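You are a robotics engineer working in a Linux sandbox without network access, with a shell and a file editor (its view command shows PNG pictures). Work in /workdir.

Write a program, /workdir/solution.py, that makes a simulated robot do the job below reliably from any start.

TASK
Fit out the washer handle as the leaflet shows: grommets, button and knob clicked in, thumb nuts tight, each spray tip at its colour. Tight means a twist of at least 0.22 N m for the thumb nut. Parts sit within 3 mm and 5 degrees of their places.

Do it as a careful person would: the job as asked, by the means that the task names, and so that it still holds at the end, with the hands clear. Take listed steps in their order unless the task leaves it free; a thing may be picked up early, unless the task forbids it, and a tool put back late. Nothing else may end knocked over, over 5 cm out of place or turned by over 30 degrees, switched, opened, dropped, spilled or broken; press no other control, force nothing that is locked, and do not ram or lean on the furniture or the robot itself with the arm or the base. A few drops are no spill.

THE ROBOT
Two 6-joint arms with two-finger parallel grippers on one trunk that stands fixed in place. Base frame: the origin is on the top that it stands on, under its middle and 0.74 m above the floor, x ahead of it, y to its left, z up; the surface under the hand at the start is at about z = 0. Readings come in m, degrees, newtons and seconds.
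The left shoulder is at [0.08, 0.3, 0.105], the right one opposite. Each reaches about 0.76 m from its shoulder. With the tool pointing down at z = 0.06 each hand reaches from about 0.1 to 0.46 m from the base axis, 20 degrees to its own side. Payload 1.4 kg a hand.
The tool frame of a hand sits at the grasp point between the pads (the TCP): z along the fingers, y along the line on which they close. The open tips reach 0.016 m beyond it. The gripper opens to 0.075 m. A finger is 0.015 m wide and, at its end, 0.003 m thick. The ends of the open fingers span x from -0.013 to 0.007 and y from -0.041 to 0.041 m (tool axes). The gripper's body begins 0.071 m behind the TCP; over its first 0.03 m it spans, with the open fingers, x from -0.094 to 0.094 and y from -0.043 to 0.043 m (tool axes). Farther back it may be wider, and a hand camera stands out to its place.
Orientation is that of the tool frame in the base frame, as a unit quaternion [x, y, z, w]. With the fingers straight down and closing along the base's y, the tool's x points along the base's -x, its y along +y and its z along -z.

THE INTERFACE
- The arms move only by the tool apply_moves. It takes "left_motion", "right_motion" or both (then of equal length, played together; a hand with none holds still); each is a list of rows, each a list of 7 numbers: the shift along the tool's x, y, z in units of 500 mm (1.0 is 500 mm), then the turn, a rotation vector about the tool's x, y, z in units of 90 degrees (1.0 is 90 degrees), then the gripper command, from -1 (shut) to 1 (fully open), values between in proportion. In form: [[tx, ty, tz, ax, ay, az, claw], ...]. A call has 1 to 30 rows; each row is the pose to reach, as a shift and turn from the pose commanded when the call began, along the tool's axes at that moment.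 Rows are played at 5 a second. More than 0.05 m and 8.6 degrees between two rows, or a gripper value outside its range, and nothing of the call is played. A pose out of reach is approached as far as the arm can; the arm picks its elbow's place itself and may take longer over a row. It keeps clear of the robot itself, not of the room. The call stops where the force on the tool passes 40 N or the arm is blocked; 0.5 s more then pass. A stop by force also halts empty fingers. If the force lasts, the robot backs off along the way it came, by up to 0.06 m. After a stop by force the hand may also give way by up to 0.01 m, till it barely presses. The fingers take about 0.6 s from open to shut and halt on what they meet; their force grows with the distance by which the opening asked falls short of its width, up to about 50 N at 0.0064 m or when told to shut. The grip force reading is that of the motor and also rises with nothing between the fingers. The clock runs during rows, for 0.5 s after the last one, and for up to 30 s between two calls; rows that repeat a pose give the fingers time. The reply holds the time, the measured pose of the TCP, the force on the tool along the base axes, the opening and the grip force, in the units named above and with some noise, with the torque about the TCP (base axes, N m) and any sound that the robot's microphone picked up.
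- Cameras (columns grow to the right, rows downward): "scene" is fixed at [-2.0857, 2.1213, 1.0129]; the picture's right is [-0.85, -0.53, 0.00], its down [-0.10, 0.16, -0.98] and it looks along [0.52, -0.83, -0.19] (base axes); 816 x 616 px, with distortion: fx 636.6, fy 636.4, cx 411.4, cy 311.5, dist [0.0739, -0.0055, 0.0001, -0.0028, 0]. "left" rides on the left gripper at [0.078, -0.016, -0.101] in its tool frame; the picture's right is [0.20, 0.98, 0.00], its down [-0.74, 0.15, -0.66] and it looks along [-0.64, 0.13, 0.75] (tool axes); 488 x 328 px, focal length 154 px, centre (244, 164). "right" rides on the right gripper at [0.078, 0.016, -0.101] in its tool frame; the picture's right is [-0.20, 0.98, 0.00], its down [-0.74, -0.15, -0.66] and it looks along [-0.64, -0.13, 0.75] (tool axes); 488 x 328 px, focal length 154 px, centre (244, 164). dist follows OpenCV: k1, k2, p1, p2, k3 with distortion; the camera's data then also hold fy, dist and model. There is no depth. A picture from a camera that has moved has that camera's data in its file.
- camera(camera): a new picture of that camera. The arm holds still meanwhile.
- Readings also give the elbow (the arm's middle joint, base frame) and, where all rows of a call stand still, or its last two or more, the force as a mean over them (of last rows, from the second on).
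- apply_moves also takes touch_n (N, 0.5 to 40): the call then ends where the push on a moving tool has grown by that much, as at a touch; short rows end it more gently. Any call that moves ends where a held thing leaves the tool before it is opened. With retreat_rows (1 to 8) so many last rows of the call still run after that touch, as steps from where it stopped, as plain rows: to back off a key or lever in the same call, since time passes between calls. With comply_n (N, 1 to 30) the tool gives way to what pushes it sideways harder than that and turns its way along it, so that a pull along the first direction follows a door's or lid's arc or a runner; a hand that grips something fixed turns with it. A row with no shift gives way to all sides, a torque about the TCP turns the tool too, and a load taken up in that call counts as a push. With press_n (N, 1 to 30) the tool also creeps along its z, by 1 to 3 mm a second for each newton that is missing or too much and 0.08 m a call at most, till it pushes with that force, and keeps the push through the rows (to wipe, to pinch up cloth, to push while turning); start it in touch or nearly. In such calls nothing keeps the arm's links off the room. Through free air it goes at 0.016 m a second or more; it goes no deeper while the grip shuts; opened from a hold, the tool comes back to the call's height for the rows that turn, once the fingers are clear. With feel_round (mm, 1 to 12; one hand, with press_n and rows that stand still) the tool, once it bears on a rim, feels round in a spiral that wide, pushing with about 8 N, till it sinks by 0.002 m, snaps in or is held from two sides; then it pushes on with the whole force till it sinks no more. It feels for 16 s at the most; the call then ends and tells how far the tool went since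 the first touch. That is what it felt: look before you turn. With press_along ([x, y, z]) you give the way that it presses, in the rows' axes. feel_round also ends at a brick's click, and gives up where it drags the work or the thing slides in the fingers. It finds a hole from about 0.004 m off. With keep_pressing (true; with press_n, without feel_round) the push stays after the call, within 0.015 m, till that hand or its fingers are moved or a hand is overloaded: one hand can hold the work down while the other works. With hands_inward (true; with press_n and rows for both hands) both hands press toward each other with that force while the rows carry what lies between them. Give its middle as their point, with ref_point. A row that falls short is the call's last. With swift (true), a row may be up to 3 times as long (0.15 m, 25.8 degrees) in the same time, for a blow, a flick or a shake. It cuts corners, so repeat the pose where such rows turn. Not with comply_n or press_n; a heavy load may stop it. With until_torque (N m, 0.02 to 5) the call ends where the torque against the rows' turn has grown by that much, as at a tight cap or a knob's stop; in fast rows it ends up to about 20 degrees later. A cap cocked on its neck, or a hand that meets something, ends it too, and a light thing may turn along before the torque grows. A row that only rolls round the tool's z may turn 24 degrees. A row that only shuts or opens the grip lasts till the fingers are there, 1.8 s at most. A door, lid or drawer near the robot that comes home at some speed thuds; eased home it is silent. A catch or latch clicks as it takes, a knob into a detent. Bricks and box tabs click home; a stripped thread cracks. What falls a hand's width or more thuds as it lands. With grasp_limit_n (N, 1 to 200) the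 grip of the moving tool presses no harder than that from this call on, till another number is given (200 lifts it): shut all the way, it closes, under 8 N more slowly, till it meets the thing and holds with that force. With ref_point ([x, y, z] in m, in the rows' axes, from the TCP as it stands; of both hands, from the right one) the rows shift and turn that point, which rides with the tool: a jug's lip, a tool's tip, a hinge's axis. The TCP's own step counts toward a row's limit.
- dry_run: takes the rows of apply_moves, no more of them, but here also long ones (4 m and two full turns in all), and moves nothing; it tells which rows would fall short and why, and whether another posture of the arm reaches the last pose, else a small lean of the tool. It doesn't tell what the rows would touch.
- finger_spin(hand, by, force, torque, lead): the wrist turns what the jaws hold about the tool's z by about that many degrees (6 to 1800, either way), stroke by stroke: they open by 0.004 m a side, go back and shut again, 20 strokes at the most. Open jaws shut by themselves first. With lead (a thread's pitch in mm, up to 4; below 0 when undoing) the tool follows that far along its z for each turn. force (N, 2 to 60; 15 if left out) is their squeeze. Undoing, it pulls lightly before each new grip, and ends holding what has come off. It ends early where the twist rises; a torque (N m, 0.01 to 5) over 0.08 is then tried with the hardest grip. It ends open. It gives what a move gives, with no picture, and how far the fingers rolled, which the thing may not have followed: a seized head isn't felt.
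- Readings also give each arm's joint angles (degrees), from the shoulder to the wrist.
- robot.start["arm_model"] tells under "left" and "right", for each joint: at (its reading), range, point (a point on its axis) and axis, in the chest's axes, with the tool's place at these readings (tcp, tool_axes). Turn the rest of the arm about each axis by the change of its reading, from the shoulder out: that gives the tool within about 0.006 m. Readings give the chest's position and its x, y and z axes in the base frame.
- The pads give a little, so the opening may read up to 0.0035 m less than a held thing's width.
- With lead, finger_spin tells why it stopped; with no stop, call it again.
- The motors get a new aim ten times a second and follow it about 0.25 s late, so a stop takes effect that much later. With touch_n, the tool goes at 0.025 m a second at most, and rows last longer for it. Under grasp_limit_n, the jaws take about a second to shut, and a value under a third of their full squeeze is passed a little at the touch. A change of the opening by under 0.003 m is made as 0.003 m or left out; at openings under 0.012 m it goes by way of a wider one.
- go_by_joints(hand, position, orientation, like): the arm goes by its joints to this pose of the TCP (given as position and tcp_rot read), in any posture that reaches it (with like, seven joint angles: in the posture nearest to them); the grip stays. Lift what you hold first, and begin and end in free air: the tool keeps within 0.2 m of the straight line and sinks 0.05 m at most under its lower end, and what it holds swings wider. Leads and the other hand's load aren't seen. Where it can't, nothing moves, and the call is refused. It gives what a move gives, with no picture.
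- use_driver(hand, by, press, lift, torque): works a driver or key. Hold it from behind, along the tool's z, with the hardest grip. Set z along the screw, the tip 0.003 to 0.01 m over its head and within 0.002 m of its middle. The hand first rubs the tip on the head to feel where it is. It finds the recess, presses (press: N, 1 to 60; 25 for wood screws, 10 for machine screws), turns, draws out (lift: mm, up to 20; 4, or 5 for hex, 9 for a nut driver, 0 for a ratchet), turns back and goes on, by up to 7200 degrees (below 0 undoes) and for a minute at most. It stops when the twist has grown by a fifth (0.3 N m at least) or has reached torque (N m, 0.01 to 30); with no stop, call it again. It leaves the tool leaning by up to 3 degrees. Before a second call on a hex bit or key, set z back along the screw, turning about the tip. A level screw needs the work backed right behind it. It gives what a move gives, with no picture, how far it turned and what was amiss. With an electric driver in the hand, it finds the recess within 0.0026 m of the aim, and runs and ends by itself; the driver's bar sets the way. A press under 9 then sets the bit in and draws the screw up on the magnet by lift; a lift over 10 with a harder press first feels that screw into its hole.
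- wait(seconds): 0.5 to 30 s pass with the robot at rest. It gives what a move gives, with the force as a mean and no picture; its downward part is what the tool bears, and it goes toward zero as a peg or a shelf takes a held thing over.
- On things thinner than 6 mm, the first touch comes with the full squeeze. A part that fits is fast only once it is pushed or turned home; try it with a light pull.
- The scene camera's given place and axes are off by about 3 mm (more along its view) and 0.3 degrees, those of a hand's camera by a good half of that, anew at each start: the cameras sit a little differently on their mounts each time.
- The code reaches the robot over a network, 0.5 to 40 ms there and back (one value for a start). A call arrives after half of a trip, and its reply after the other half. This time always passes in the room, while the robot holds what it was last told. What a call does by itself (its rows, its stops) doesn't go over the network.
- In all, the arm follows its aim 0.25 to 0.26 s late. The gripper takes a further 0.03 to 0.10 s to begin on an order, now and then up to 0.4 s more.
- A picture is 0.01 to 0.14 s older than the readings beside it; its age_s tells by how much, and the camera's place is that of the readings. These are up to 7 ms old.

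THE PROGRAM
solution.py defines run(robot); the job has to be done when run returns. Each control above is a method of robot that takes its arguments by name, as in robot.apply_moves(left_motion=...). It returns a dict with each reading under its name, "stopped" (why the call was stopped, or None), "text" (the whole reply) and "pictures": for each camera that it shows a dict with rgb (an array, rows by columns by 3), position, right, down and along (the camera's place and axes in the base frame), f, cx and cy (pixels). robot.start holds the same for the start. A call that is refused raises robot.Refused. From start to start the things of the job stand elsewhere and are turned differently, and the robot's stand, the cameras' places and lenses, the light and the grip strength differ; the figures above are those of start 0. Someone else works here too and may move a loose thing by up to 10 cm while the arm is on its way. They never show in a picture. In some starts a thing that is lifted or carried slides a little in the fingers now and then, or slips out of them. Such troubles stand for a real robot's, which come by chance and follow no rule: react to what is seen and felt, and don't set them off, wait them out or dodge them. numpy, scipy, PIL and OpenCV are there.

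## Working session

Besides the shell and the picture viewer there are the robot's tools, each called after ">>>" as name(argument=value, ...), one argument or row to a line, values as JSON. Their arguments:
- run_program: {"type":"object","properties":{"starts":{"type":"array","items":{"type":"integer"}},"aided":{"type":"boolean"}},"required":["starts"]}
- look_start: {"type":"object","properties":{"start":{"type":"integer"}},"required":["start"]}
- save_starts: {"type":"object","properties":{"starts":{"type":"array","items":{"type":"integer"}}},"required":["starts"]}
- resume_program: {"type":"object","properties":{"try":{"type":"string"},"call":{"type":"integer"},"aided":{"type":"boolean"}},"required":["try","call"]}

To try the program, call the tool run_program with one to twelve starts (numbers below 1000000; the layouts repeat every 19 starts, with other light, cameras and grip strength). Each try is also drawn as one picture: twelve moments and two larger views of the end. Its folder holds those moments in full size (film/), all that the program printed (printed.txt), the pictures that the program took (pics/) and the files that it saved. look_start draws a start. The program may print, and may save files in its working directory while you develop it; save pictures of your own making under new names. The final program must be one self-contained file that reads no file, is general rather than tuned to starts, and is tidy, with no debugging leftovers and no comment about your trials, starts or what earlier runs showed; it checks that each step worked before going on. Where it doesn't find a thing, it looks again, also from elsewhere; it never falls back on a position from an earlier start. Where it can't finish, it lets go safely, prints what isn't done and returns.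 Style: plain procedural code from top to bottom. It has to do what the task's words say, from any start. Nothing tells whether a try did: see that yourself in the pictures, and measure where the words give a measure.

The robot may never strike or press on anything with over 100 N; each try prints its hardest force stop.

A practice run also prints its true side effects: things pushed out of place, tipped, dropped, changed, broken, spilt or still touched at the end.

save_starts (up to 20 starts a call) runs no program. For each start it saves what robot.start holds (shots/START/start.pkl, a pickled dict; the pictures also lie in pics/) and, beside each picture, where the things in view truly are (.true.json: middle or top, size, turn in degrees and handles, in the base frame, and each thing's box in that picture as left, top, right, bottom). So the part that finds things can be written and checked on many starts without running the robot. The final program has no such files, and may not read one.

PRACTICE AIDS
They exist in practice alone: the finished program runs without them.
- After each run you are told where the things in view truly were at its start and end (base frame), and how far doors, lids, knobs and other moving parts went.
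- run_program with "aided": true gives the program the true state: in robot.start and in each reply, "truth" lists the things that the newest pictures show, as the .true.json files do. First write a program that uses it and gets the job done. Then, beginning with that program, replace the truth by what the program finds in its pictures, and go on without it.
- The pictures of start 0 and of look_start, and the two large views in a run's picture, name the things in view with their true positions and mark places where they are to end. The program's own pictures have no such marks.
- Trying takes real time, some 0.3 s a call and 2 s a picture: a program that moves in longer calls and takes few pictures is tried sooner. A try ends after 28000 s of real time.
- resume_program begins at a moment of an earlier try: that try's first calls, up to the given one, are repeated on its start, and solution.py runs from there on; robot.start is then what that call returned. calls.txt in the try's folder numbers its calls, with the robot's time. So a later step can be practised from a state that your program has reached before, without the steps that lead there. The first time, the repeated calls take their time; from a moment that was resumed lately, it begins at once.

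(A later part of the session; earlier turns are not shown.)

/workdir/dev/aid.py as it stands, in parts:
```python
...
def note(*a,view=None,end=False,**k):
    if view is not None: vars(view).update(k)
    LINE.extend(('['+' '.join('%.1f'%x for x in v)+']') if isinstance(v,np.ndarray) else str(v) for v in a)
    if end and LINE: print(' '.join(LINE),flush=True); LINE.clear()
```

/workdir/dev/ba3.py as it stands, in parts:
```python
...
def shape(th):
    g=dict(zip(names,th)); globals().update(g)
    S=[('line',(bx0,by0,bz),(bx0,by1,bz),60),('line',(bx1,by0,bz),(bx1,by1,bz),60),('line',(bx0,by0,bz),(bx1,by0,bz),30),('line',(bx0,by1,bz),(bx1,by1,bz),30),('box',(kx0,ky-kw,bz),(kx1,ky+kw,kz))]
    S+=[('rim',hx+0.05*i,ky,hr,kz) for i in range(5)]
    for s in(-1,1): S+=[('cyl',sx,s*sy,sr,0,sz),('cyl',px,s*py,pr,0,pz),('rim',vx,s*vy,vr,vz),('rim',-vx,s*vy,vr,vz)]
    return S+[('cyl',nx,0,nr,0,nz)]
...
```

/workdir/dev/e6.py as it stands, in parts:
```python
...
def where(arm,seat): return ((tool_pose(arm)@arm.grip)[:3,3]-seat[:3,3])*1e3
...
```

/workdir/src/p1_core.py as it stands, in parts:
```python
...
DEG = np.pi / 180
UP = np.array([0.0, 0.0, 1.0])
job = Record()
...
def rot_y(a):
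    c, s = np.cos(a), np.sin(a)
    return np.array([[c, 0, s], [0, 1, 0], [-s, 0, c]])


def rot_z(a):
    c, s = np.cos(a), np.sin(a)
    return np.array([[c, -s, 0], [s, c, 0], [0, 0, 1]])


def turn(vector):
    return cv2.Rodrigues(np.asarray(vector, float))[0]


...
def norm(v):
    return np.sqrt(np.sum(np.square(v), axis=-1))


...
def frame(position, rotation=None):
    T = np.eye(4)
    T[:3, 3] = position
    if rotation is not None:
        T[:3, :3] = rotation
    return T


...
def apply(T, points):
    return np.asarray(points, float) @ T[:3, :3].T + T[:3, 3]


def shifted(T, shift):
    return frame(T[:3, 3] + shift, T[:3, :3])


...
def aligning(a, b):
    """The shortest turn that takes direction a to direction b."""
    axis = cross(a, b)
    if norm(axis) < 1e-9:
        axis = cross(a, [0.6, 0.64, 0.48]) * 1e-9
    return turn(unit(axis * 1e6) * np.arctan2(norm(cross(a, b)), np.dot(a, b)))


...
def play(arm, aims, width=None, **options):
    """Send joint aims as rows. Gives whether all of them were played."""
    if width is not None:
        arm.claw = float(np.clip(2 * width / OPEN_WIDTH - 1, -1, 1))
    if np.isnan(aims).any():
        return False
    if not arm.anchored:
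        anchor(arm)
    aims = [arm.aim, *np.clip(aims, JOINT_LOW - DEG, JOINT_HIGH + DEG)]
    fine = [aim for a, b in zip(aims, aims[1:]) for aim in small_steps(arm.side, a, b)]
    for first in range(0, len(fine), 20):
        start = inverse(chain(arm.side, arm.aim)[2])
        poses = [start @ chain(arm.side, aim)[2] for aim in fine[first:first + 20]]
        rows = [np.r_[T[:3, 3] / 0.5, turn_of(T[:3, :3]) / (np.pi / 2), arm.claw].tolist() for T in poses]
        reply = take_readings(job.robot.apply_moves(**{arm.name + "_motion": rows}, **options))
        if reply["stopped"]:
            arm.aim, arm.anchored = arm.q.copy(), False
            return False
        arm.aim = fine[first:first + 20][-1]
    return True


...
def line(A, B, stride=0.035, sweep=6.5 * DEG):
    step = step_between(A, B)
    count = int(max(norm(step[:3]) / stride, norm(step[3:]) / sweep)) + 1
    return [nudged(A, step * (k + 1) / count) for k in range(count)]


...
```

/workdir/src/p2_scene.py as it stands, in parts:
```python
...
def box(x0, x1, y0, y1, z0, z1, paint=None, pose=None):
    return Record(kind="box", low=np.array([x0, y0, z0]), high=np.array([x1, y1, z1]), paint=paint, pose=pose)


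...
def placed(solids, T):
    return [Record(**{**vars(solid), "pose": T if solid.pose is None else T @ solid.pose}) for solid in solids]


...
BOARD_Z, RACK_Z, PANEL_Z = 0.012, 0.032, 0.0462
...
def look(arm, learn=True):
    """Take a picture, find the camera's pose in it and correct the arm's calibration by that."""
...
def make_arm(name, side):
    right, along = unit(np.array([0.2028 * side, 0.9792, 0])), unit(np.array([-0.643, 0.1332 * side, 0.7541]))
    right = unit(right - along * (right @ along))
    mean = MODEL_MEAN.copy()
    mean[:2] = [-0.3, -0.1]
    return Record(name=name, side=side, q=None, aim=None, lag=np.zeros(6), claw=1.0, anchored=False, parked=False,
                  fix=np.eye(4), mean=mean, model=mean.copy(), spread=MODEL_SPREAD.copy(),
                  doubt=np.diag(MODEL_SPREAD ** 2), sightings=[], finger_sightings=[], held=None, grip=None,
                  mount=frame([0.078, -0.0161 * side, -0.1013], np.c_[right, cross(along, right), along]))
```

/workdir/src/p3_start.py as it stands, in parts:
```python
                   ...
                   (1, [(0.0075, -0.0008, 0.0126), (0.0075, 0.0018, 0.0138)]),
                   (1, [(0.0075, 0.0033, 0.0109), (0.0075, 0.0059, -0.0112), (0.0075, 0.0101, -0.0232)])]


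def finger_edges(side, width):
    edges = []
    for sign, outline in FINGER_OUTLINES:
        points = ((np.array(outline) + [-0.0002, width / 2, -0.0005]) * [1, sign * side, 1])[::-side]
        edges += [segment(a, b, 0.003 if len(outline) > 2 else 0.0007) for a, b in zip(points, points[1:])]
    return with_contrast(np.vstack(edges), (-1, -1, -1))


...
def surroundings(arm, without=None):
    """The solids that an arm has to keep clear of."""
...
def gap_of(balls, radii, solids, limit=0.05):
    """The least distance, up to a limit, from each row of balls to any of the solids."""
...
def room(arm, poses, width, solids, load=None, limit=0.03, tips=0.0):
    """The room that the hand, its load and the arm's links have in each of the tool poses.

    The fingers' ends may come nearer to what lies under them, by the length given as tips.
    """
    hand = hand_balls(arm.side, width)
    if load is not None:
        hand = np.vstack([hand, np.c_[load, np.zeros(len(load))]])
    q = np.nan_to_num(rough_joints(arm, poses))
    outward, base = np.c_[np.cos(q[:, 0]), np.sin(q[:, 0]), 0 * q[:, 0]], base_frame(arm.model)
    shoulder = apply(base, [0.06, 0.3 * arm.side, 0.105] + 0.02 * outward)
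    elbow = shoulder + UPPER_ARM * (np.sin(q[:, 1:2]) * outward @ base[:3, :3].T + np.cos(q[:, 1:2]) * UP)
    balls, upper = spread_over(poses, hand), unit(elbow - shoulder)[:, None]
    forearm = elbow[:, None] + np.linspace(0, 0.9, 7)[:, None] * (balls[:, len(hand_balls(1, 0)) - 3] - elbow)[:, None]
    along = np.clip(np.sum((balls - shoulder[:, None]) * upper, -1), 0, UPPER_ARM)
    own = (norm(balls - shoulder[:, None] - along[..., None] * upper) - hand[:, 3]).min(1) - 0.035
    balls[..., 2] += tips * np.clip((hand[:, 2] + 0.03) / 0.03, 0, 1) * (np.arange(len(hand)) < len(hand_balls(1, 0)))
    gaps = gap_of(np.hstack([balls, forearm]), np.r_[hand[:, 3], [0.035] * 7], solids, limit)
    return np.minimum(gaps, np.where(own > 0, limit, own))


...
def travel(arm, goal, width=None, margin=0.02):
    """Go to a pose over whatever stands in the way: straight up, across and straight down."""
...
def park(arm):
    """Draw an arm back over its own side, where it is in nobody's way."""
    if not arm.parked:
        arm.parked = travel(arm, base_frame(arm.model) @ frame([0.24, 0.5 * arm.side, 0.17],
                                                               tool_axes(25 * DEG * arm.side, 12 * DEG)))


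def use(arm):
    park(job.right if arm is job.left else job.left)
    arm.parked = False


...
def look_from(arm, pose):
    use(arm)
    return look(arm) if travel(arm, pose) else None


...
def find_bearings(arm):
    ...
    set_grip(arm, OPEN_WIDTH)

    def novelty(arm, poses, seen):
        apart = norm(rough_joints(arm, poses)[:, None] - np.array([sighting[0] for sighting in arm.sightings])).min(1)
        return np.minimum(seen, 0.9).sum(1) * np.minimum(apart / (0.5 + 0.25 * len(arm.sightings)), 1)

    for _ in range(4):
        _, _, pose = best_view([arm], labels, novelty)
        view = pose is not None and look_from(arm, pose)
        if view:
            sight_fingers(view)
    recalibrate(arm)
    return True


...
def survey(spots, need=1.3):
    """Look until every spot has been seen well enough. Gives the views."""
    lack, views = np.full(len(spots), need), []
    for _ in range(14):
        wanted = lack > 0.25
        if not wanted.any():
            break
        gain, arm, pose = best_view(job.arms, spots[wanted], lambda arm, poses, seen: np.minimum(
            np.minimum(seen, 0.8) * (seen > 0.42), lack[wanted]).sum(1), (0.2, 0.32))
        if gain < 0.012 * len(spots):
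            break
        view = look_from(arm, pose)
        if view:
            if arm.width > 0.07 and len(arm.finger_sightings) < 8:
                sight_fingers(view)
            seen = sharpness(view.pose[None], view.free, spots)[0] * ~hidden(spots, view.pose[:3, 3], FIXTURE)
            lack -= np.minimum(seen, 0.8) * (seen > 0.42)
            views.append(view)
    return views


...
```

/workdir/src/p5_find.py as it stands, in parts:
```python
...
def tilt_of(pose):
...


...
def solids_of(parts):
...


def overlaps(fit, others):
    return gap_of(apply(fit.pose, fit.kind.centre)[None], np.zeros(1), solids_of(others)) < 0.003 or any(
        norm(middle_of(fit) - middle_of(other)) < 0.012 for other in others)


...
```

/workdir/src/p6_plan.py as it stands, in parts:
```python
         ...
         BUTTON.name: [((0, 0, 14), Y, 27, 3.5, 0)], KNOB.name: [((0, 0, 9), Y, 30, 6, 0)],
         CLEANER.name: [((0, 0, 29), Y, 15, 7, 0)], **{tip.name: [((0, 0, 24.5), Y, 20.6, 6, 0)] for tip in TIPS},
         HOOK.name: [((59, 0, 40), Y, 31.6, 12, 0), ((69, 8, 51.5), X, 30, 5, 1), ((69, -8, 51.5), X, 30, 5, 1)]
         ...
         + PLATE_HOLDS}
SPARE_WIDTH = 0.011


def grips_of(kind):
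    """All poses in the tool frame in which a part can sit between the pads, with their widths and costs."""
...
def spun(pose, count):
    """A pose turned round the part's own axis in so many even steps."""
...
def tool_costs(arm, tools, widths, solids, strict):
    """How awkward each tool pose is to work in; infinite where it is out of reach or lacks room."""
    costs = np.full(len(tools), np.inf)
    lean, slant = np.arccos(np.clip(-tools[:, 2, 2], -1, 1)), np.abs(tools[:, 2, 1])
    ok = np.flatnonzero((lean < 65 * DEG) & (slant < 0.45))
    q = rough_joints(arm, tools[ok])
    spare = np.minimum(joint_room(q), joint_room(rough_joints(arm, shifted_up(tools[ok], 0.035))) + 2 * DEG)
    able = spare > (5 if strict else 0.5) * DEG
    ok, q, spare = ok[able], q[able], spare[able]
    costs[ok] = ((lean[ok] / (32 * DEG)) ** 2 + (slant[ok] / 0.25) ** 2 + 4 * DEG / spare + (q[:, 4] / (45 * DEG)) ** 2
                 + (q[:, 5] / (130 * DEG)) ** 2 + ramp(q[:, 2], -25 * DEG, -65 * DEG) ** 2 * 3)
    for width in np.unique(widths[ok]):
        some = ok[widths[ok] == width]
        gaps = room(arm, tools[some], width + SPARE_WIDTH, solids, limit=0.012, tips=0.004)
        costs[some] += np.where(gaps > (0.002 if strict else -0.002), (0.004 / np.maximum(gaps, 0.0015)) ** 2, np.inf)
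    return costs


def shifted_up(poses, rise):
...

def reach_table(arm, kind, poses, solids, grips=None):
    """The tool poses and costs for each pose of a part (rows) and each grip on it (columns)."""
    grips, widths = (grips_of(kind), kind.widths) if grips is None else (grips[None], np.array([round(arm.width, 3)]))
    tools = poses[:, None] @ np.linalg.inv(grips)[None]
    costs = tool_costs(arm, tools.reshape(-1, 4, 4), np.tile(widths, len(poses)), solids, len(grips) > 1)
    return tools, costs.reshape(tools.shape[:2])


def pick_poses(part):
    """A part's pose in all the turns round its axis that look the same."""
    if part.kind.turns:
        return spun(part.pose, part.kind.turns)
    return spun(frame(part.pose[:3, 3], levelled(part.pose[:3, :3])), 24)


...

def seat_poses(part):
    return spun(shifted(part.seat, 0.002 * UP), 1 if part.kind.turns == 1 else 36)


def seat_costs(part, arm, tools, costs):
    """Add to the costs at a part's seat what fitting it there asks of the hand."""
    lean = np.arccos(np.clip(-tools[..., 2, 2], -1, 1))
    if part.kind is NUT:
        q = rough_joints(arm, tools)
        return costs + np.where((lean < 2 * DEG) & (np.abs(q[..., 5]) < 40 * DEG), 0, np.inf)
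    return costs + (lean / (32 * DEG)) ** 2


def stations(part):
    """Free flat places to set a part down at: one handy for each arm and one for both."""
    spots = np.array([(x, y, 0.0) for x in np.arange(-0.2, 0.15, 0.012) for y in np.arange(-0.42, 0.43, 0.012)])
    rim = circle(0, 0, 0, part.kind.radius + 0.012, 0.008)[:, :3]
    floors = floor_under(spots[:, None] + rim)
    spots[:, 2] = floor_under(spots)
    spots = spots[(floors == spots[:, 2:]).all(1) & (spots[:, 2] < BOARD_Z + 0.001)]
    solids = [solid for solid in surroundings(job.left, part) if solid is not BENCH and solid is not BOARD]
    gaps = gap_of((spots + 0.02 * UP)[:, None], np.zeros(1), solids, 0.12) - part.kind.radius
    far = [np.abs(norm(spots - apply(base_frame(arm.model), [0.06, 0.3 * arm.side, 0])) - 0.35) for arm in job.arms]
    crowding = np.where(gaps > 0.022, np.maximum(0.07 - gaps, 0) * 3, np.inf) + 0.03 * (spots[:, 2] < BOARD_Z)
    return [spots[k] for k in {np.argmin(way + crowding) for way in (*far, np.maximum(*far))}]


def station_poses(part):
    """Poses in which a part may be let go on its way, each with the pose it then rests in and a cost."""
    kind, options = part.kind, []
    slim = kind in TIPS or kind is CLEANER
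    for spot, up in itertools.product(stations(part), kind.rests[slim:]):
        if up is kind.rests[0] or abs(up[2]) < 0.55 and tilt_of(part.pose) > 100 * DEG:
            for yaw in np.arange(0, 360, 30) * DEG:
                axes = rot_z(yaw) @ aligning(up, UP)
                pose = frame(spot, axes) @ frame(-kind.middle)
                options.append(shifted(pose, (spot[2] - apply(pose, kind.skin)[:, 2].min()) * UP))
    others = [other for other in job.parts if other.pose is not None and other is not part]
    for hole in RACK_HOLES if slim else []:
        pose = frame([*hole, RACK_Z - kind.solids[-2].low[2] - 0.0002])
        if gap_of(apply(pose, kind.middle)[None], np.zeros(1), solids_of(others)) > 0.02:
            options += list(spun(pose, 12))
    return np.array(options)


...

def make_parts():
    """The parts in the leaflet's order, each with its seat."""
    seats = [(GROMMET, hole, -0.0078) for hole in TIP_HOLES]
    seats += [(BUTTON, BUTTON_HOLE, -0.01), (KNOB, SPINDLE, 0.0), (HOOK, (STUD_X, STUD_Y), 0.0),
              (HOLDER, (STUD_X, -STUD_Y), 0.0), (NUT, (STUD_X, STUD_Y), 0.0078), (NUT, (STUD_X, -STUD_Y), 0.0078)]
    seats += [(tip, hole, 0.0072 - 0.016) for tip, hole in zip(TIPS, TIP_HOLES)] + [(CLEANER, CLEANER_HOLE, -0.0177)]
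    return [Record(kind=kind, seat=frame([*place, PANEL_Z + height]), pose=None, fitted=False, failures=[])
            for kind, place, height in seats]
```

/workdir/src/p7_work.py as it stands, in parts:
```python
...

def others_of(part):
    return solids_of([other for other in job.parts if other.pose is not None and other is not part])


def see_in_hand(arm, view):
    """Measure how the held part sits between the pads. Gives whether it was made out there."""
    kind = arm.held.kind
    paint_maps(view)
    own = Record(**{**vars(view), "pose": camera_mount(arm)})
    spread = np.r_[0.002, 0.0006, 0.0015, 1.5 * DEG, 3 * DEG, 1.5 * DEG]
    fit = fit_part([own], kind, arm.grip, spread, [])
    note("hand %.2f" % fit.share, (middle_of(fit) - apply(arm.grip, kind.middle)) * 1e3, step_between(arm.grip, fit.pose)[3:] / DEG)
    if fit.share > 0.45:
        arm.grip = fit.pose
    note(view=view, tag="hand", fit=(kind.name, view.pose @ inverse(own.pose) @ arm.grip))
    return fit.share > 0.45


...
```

```bash
cd /workdir
python3 - <<'E'
import re
def sub(path,a,b,n=1):
    s=open(path).read(); assert s.count(a)>=1,(path,a); open(path,'w').write(s.replace(a,b) if n==0 else s.replace(a,b,n))
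P1,P3,P6='src/p1_core.py','src/p3_start.py','src/p6_plan.py'
sub(P1,'''        if reply["stopped"]:
''','''        note(*["STOP " + line[:150] for line in reply["text"].split("\\n") if "out of reach" in line or line.startswith("stopped")])
        if reply["stopped"] or "out of reach" in reply["text"]:
''')
sub(P3,'''    own = (norm(balls - shoulder[:, None] - along[..., None] * upper) - hand[:, 3]).min(1) - 0.035
''','''    own = (norm(balls - shoulder[:, None] - along[..., None] * upper) - hand[:, 3]).min(1) - 0.05
    own = np.minimum(own, gap_of(balls, hand[:, 3], placed(ARM_FEET, base), 0.001))
''')
sub(P3,'''def finger_edges(''','''# The room that the robot itself keeps free round its arms' feet, in the base frame.
ARM_FEET = [box(0.002, 0.118, y - 0.12, y + 0.12, 0, 0.057) for y in (-0.3, 0.3)]


def finger_edges(''')
sub(P3,"-0.0232)])]\n\n\n# The room","-0.0232)])]\n# The room")
sub(P3,'''    park(job.right if arm is job.left else job.left)
    arm.parked = False
''','''    """Make way for an arm. Gives whether the other one is out of its way."""
    other = job.right if arm is job.left else job.left
    park(other)
    arm.parked = False
    return other.parked
''')
sub(P3,'''    use(arm)
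    return look(arm) if travel(arm, pose) else None''','''    return look(arm) if pose is not None and use(arm) and travel(arm, pose) else None''')
sub(P3,'''            use(arm)
            if pose is None or not travel(arm, pose, 0.0):''','''            if pose is None or not use(arm) or not travel(arm, pose, 0.0):''')
sub(P3,"view = pose is not None and look_from(arm, pose)","view = look_from(arm, pose)")
sub('src/p2_scene.py',"held=None, grip=None,","held=None, grip=None,\n                  failures=[],")
s=open(P6).read()
s=s.replace('''**{tip.name: [((0, 0, 24.5), Y, 20.6, 6, 0)] for tip in TIPS},''','''
         **{tip.name: [((0, 0, 24.5), Y, 20.6, 6, 0), ((0, 0, 8), Y, 11, 3.5, 1)] for tip in TIPS},''').replace("7, 0)], \n","7, 0)],\n")
s=s.replace('''    for width in np.unique(widths[ok]):''','''    for failed in arm.failures:
        alike = (norm(tools[ok, :3, 3] - failed[:3, 3]) < 0.025) & (np.sum(tools[ok, :3, :3] * failed[:3, :3], (1, 2)) > 2.88)
        costs[ok] += 2 * alike
    for width in np.unique(widths[ok]):''')
a=s.index("def reach_table("); b=s.index("def pick_poses(")
s=s[:a]+'''def reach_table(arm, part, poses, strict=True):
    """The tool poses and costs for each pose of a part (rows) and each grip on it (columns), or the grip it is held in."""
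    if arm.held is part:
        grips, widths = arm.grip[None], np.array([round(arm.width, 3)])
    else:
        grips, widths = grips_of(part.kind), part.kind.widths
    tools = poses[:, None] @ np.linalg.inv(grips)[None]
    costs = tool_costs(arm, tools.reshape(-1, 4, 4), np.tile(widths, len(poses)), surroundings(arm, part), strict)
    return tools, costs.reshape(tools.shape[:2])


'''+s[b:]
a=s.index("def seat_poses("); b=s.index("def stations(")
s=s[:a]+'''def seat_poses(part):
    return spun(part.seat, 1 if part.kind.turns == 1 else 36)


def seat_costs(arm, part, strict=True):
    """The costs of fitting a part in each turn of its seat, where a leaning tool counts double."""
    tools, costs = reach_table(arm, part, shifted_up(seat_poses(part), 0.002), strict)
    return costs + (np.arccos(np.clip(-tools[..., 2, 2], -1, 1)) / (32 * DEG)) ** 2


'''+s[b:]
a=s.index("def station_poses("); b=s.index("def make_parts(")
s=s[:a]+'''def landing(kind, tilt):
    """The tilt, in whole degrees, in which a turned part comes to rest if it is let go at another."""
    angles = np.arange(181) * DEG
    heights = -((kind.skin - kind.centre) @ [np.sin(angles), 0 * angles, np.cos(angles)]).min(0)
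    tilt = int(np.clip(tilt, 0, 180))
    for _ in range(60):
        first = max(tilt - 4, 0)
        tilt = first + int(heights[first:tilt + 5].argmin())
    return tilt


def releases(part):
    """The ways up in which a part may be let go, each with the way up in which it then comes to rest."""
    kind = part.kind
    if kind.turns == 1:
        return [(up, up) for up in kind.rests if up[2] == 1 or abs(up[2]) < 0.55 and tilt_of(part.pose) > 100 * DEG]
    pairs = {(tilt, landing(kind, tilt)) for tilt in range(0, 181, 12)
             if abs(landing(kind, tilt + 9) - landing(kind, tilt - 9)) < 25}
    pairs |= {(rest, rest) for _, rest in pairs}
    return [[rot_y(tilt * DEG) @ UP for tilt in pair] for pair in sorted(pairs) if pair[1] > 0 or kind not in SLIM]


def standing_at(kind, spot, axes):
    pose = frame(spot, axes) @ frame(-kind.middle)
    return shifted(pose, (spot[2] - apply(pose, kind.skin)[:, 2].min()) * UP)


def stopovers(part):
    """Poses in which a part may be let go on its way. Those that end in the same rest have the same state."""
    kind, options = part.kind, []
    for (n, spot), (up, rest), yaw in itertools.product(enumerate(stations(part)), releases(part), range(0, 360, 30)):
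        pose, end = [standing_at(kind, spot, rot_z(yaw * DEG) @ aligning(way, UP)) for way in (up, rest)]
        options.append(Record(pose=pose, rest=end, depth=0.0, cost=(norm(up - rest) / 0.55) ** 2,
                              state=(n, *rest.round(2), yaw * (kind.turns == 1 or abs(rest[2]) < 0.99))))
    for n, hole in enumerate(RACK_HOLES if kind in SLIM else []):
        depth = kind.solids[-2 if kind in TIPS else 1].low[2]
        pose = frame([*hole, RACK_Z - depth])
        if gap_of(apply(pose, kind.middle)[None], np.zeros(1), others_of(part)) > 0.02:
            options += [Record(pose=T, rest=T, depth=depth, cost=0.0, state=("rack", n)) for T in spun(pose, 12)]
    return options


def turns_at(kind, pose):
    """The turns of a part round its axis that a grip planned for a stopover can have."""
    return spun(pose, 1 if kind.turns == 1 else 2)


def plan_move(part, strict=True):
    """The cheapest way to bring a part to its seat. Gives the first leg: arm, grip, tool pose and where to."""
    kind = part.kind
    picks = [reach_table(arm, part, pick_poses(part), strict) for arm in job.arms]
    starts = np.array([costs.min(0) + kind.grip_costs + 0.2 * arm.parked for arm, (_, costs) in zip(job.arms, picks)])
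    seats = np.array([seat_costs(arm, part, strict).min(0) for arm in job.arms])
    totals, stopover = starts + seats, None
    options = stopovers(part) if totals.min() > 5.5 and np.isfinite(starts.min()) else []
    if options:
        poses = np.array([turns_at(kind, option.pose) for option in options])
        tables = np.array([reach_table(arm, part, poses.reshape(-1, 4, 4))[1].reshape(*poses.shape[:2], -1).min(1)
                           for arm in job.arms])
        costs, names = np.array([option.cost for option in options]), [option.state for option in options]
        states, ends = np.array([names.index(name) for name in names]), seats
        for _ in range(3):
            onward = np.full(len(options), np.inf)
            np.minimum.at(onward, states, np.where(costs < 1e-6, (tables + kind.grip_costs + ends[:, None]).min((0, 2)), np.inf))
            legs = tables + (onward[states] + costs + 3)[:, None]
            ends = np.minimum(seats, legs.min(1))
        legs = legs + starts[:, None]
        if legs.min() < totals.min():
            best = np.unravel_index(legs.argmin(), legs.shape)[1]
            totals, stopover = legs[:, best], options[best]
    if not np.isfinite(totals.min()):
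        return plan_move(part, False) if strict else None
    side, grip = np.unravel_index(totals.argmin(), totals.shape)
    tools, costs = picks[side]
    return Record(arm=job.arms[side], tool=tools[costs[:, grip].argmin(), grip], grip=kind.grips[grip],
                  width=kind.widths[grip], stopover=stopover, cost=totals.min() + 10 * (not strict))


'''+s[b:]
s=s.replace("SPARE_WIDTH = 0.011\n","SPARE_WIDTH = 0.011\nSLIM = TIPS + [CLEANER]\n")
s=s.replace("pose=None, fitted=False, failures=[])","pose=None, last=None, share=0.0, fitted=False)")
open(P6,'w').write(s)
sub('src/p5_find.py','''def overlaps(''','''def others_of(part):
    return solids_of([other for other in job.parts if other.pose is not None and other is not part])


def overlaps(''')
s=open('src/p7_work.py').read(); a=s.index('def others_of'); b=s.index('def see_in_hand'); open('src/p7_work.py','w').write(s[:a]+s[b:])
E
cat dev/tp.py dev/tf.py dev/data.py
```

```text
from tf import *
def world(run):
    V=setup(run); h=V[-1].handle[0] if V[-1].handle else V[0].handle[0]
    job.left,job.right=job.arms=make_arm('left',1),make_arm('right',-1); job.unexplored=[]; job.mapped=[]
    for a in job.arms:
        a.model[:2]=-np.array(h['centre'][:2])+[0.024,0]; a.width=0.075
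    for v in V: v.arm=job.arms[v.name=='right']
    V=[v for v in V if v.tag!='close']; balance_colours(V); job.parts=make_parts(); P=job.parts
    find_parts(V,(-0.23,0.25,0.2,0.53),P[5:11]); find_parts(V,(-0.23,0.25,-0.51,-0.2),P[:5]+P[11:])
if __name__=='__main__':
  for run in [r for r in RUNS if len(sys.argv)<2 or r.split('start')[1] in sys.argv[1:]]:
    world(run); out=[]; t0=time.time()
    for p in job.parts:
        m=plan_move(p); tl=tilt_of(p.pose)/DEG
        if m is None: out.append(f'{p.kind.name[:5]}{middle_of(p)[:2].round(2)} t{tl:.0f} NONE')
        elif m.goal is not None or m.cost>3 or tl>8: out.append(f"{p.kind.name[:5]} t{tl:.0f} {m.arm.name[0]} {m.cost:.1f}"+(f" ->{m.goal[:3,3].round(2)} t{tilt_of(m.goal)/DEG:.0f}" if m.goal is not None else ''))
        p.pose=p.seat
    print(run,job.left.model[:2].round(2),round(time.time()-t0),'s',out)
from harness import *; library(globals())
def setup(run):
    V=load_views(run); job.arms=[Record(name=n,side=s) for n,s in(('left',1),('right',-1))]; job.mapped=[]
    for v in V: v.arm=job.arms[v.name=='right']; v.maps=None
    return V
if __name__=='__main__':
  pass
  for run in [r for r in RUNS if len(sys.argv)<2 or r.split('start')[1] in sys.argv[1:]]:
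    V=[v for v in setup(run) if v.tag!='close']; balance_colours(V); t0=time.time()
    job.parts=[Record(kind=k,pose=None) for k in TIPS+[GROMMET]*5+[CLEANER,NUT,NUT,BUTTON,KNOB,HOOK,HOLDER]]
    find_parts(V,(-0.23,0.25,0.2,0.53),job.parts[12:]); find_parts(V,(-0.23,0.25,-0.51,-0.2),job.parts[:11]); find_parts(V,(-0.23,0.25,0.2,0.53),job.parts)
    T=pickle.load(open(f'/workdir/runs/{run}/truth.pkl','rb')); out=[]
    for p in job.parts:
        if p.pose is None: out.append('MISSING '+p.kind.name); continue
        t=min([t for t in T if t['name'] in p.kind.name] or [dict(at=np.zeros(3),tilt=0)],key=lambda t:norm(t['at']-middle_of(p))); e=(middle_of(p)-t['at'])*1000; tl=tilt_of(p.pose)/DEG
        if norm(e)>4.5 or abs(tl-t['tilt'])>4 or p.share<0.6: out.append(f"{p.kind.name} s{p.share:.2f} e{e.round()} tilt {tl:.0f}/{t['tilt']}")
    print(run,round(time.time()-t0,1),'s',out)
import sys; sys.path.insert(0,'/workdir/dev'); sys.path.insert(0,'/workdir')
from b1 import *
import cv2
from mont import mont
def views(run):
    L=pickle.load(open(f'/workdir/runs/{run}/log.pkl','rb')); out=[]; last=L[0][2]; prev=last
    for e in L[1:]:
        r=e[2]
        if 'left_position' in r: prev=last; last=r
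        if e[0]=='camera':
            h=e[1]['camera']; c=r['pictures'][h]
            v=dict(h=h,rgb=c['rgb'],C=np.c_[c['right'],c['down'],c['along']],c=np.array(c['position']),f=c['f'],truth=r.get('truth'),run=run)
            if h!='scene': v.update(a=angles(h,last[h+'_joint angles']),aprev=angles(h,prev[h+'_joint angles']),read=last,cmd=e[4].get(h))
            out.append(v)
    return out
def up(rgb): return np.ascontiguousarray(rgb[::-1,::-1,::-1])
```

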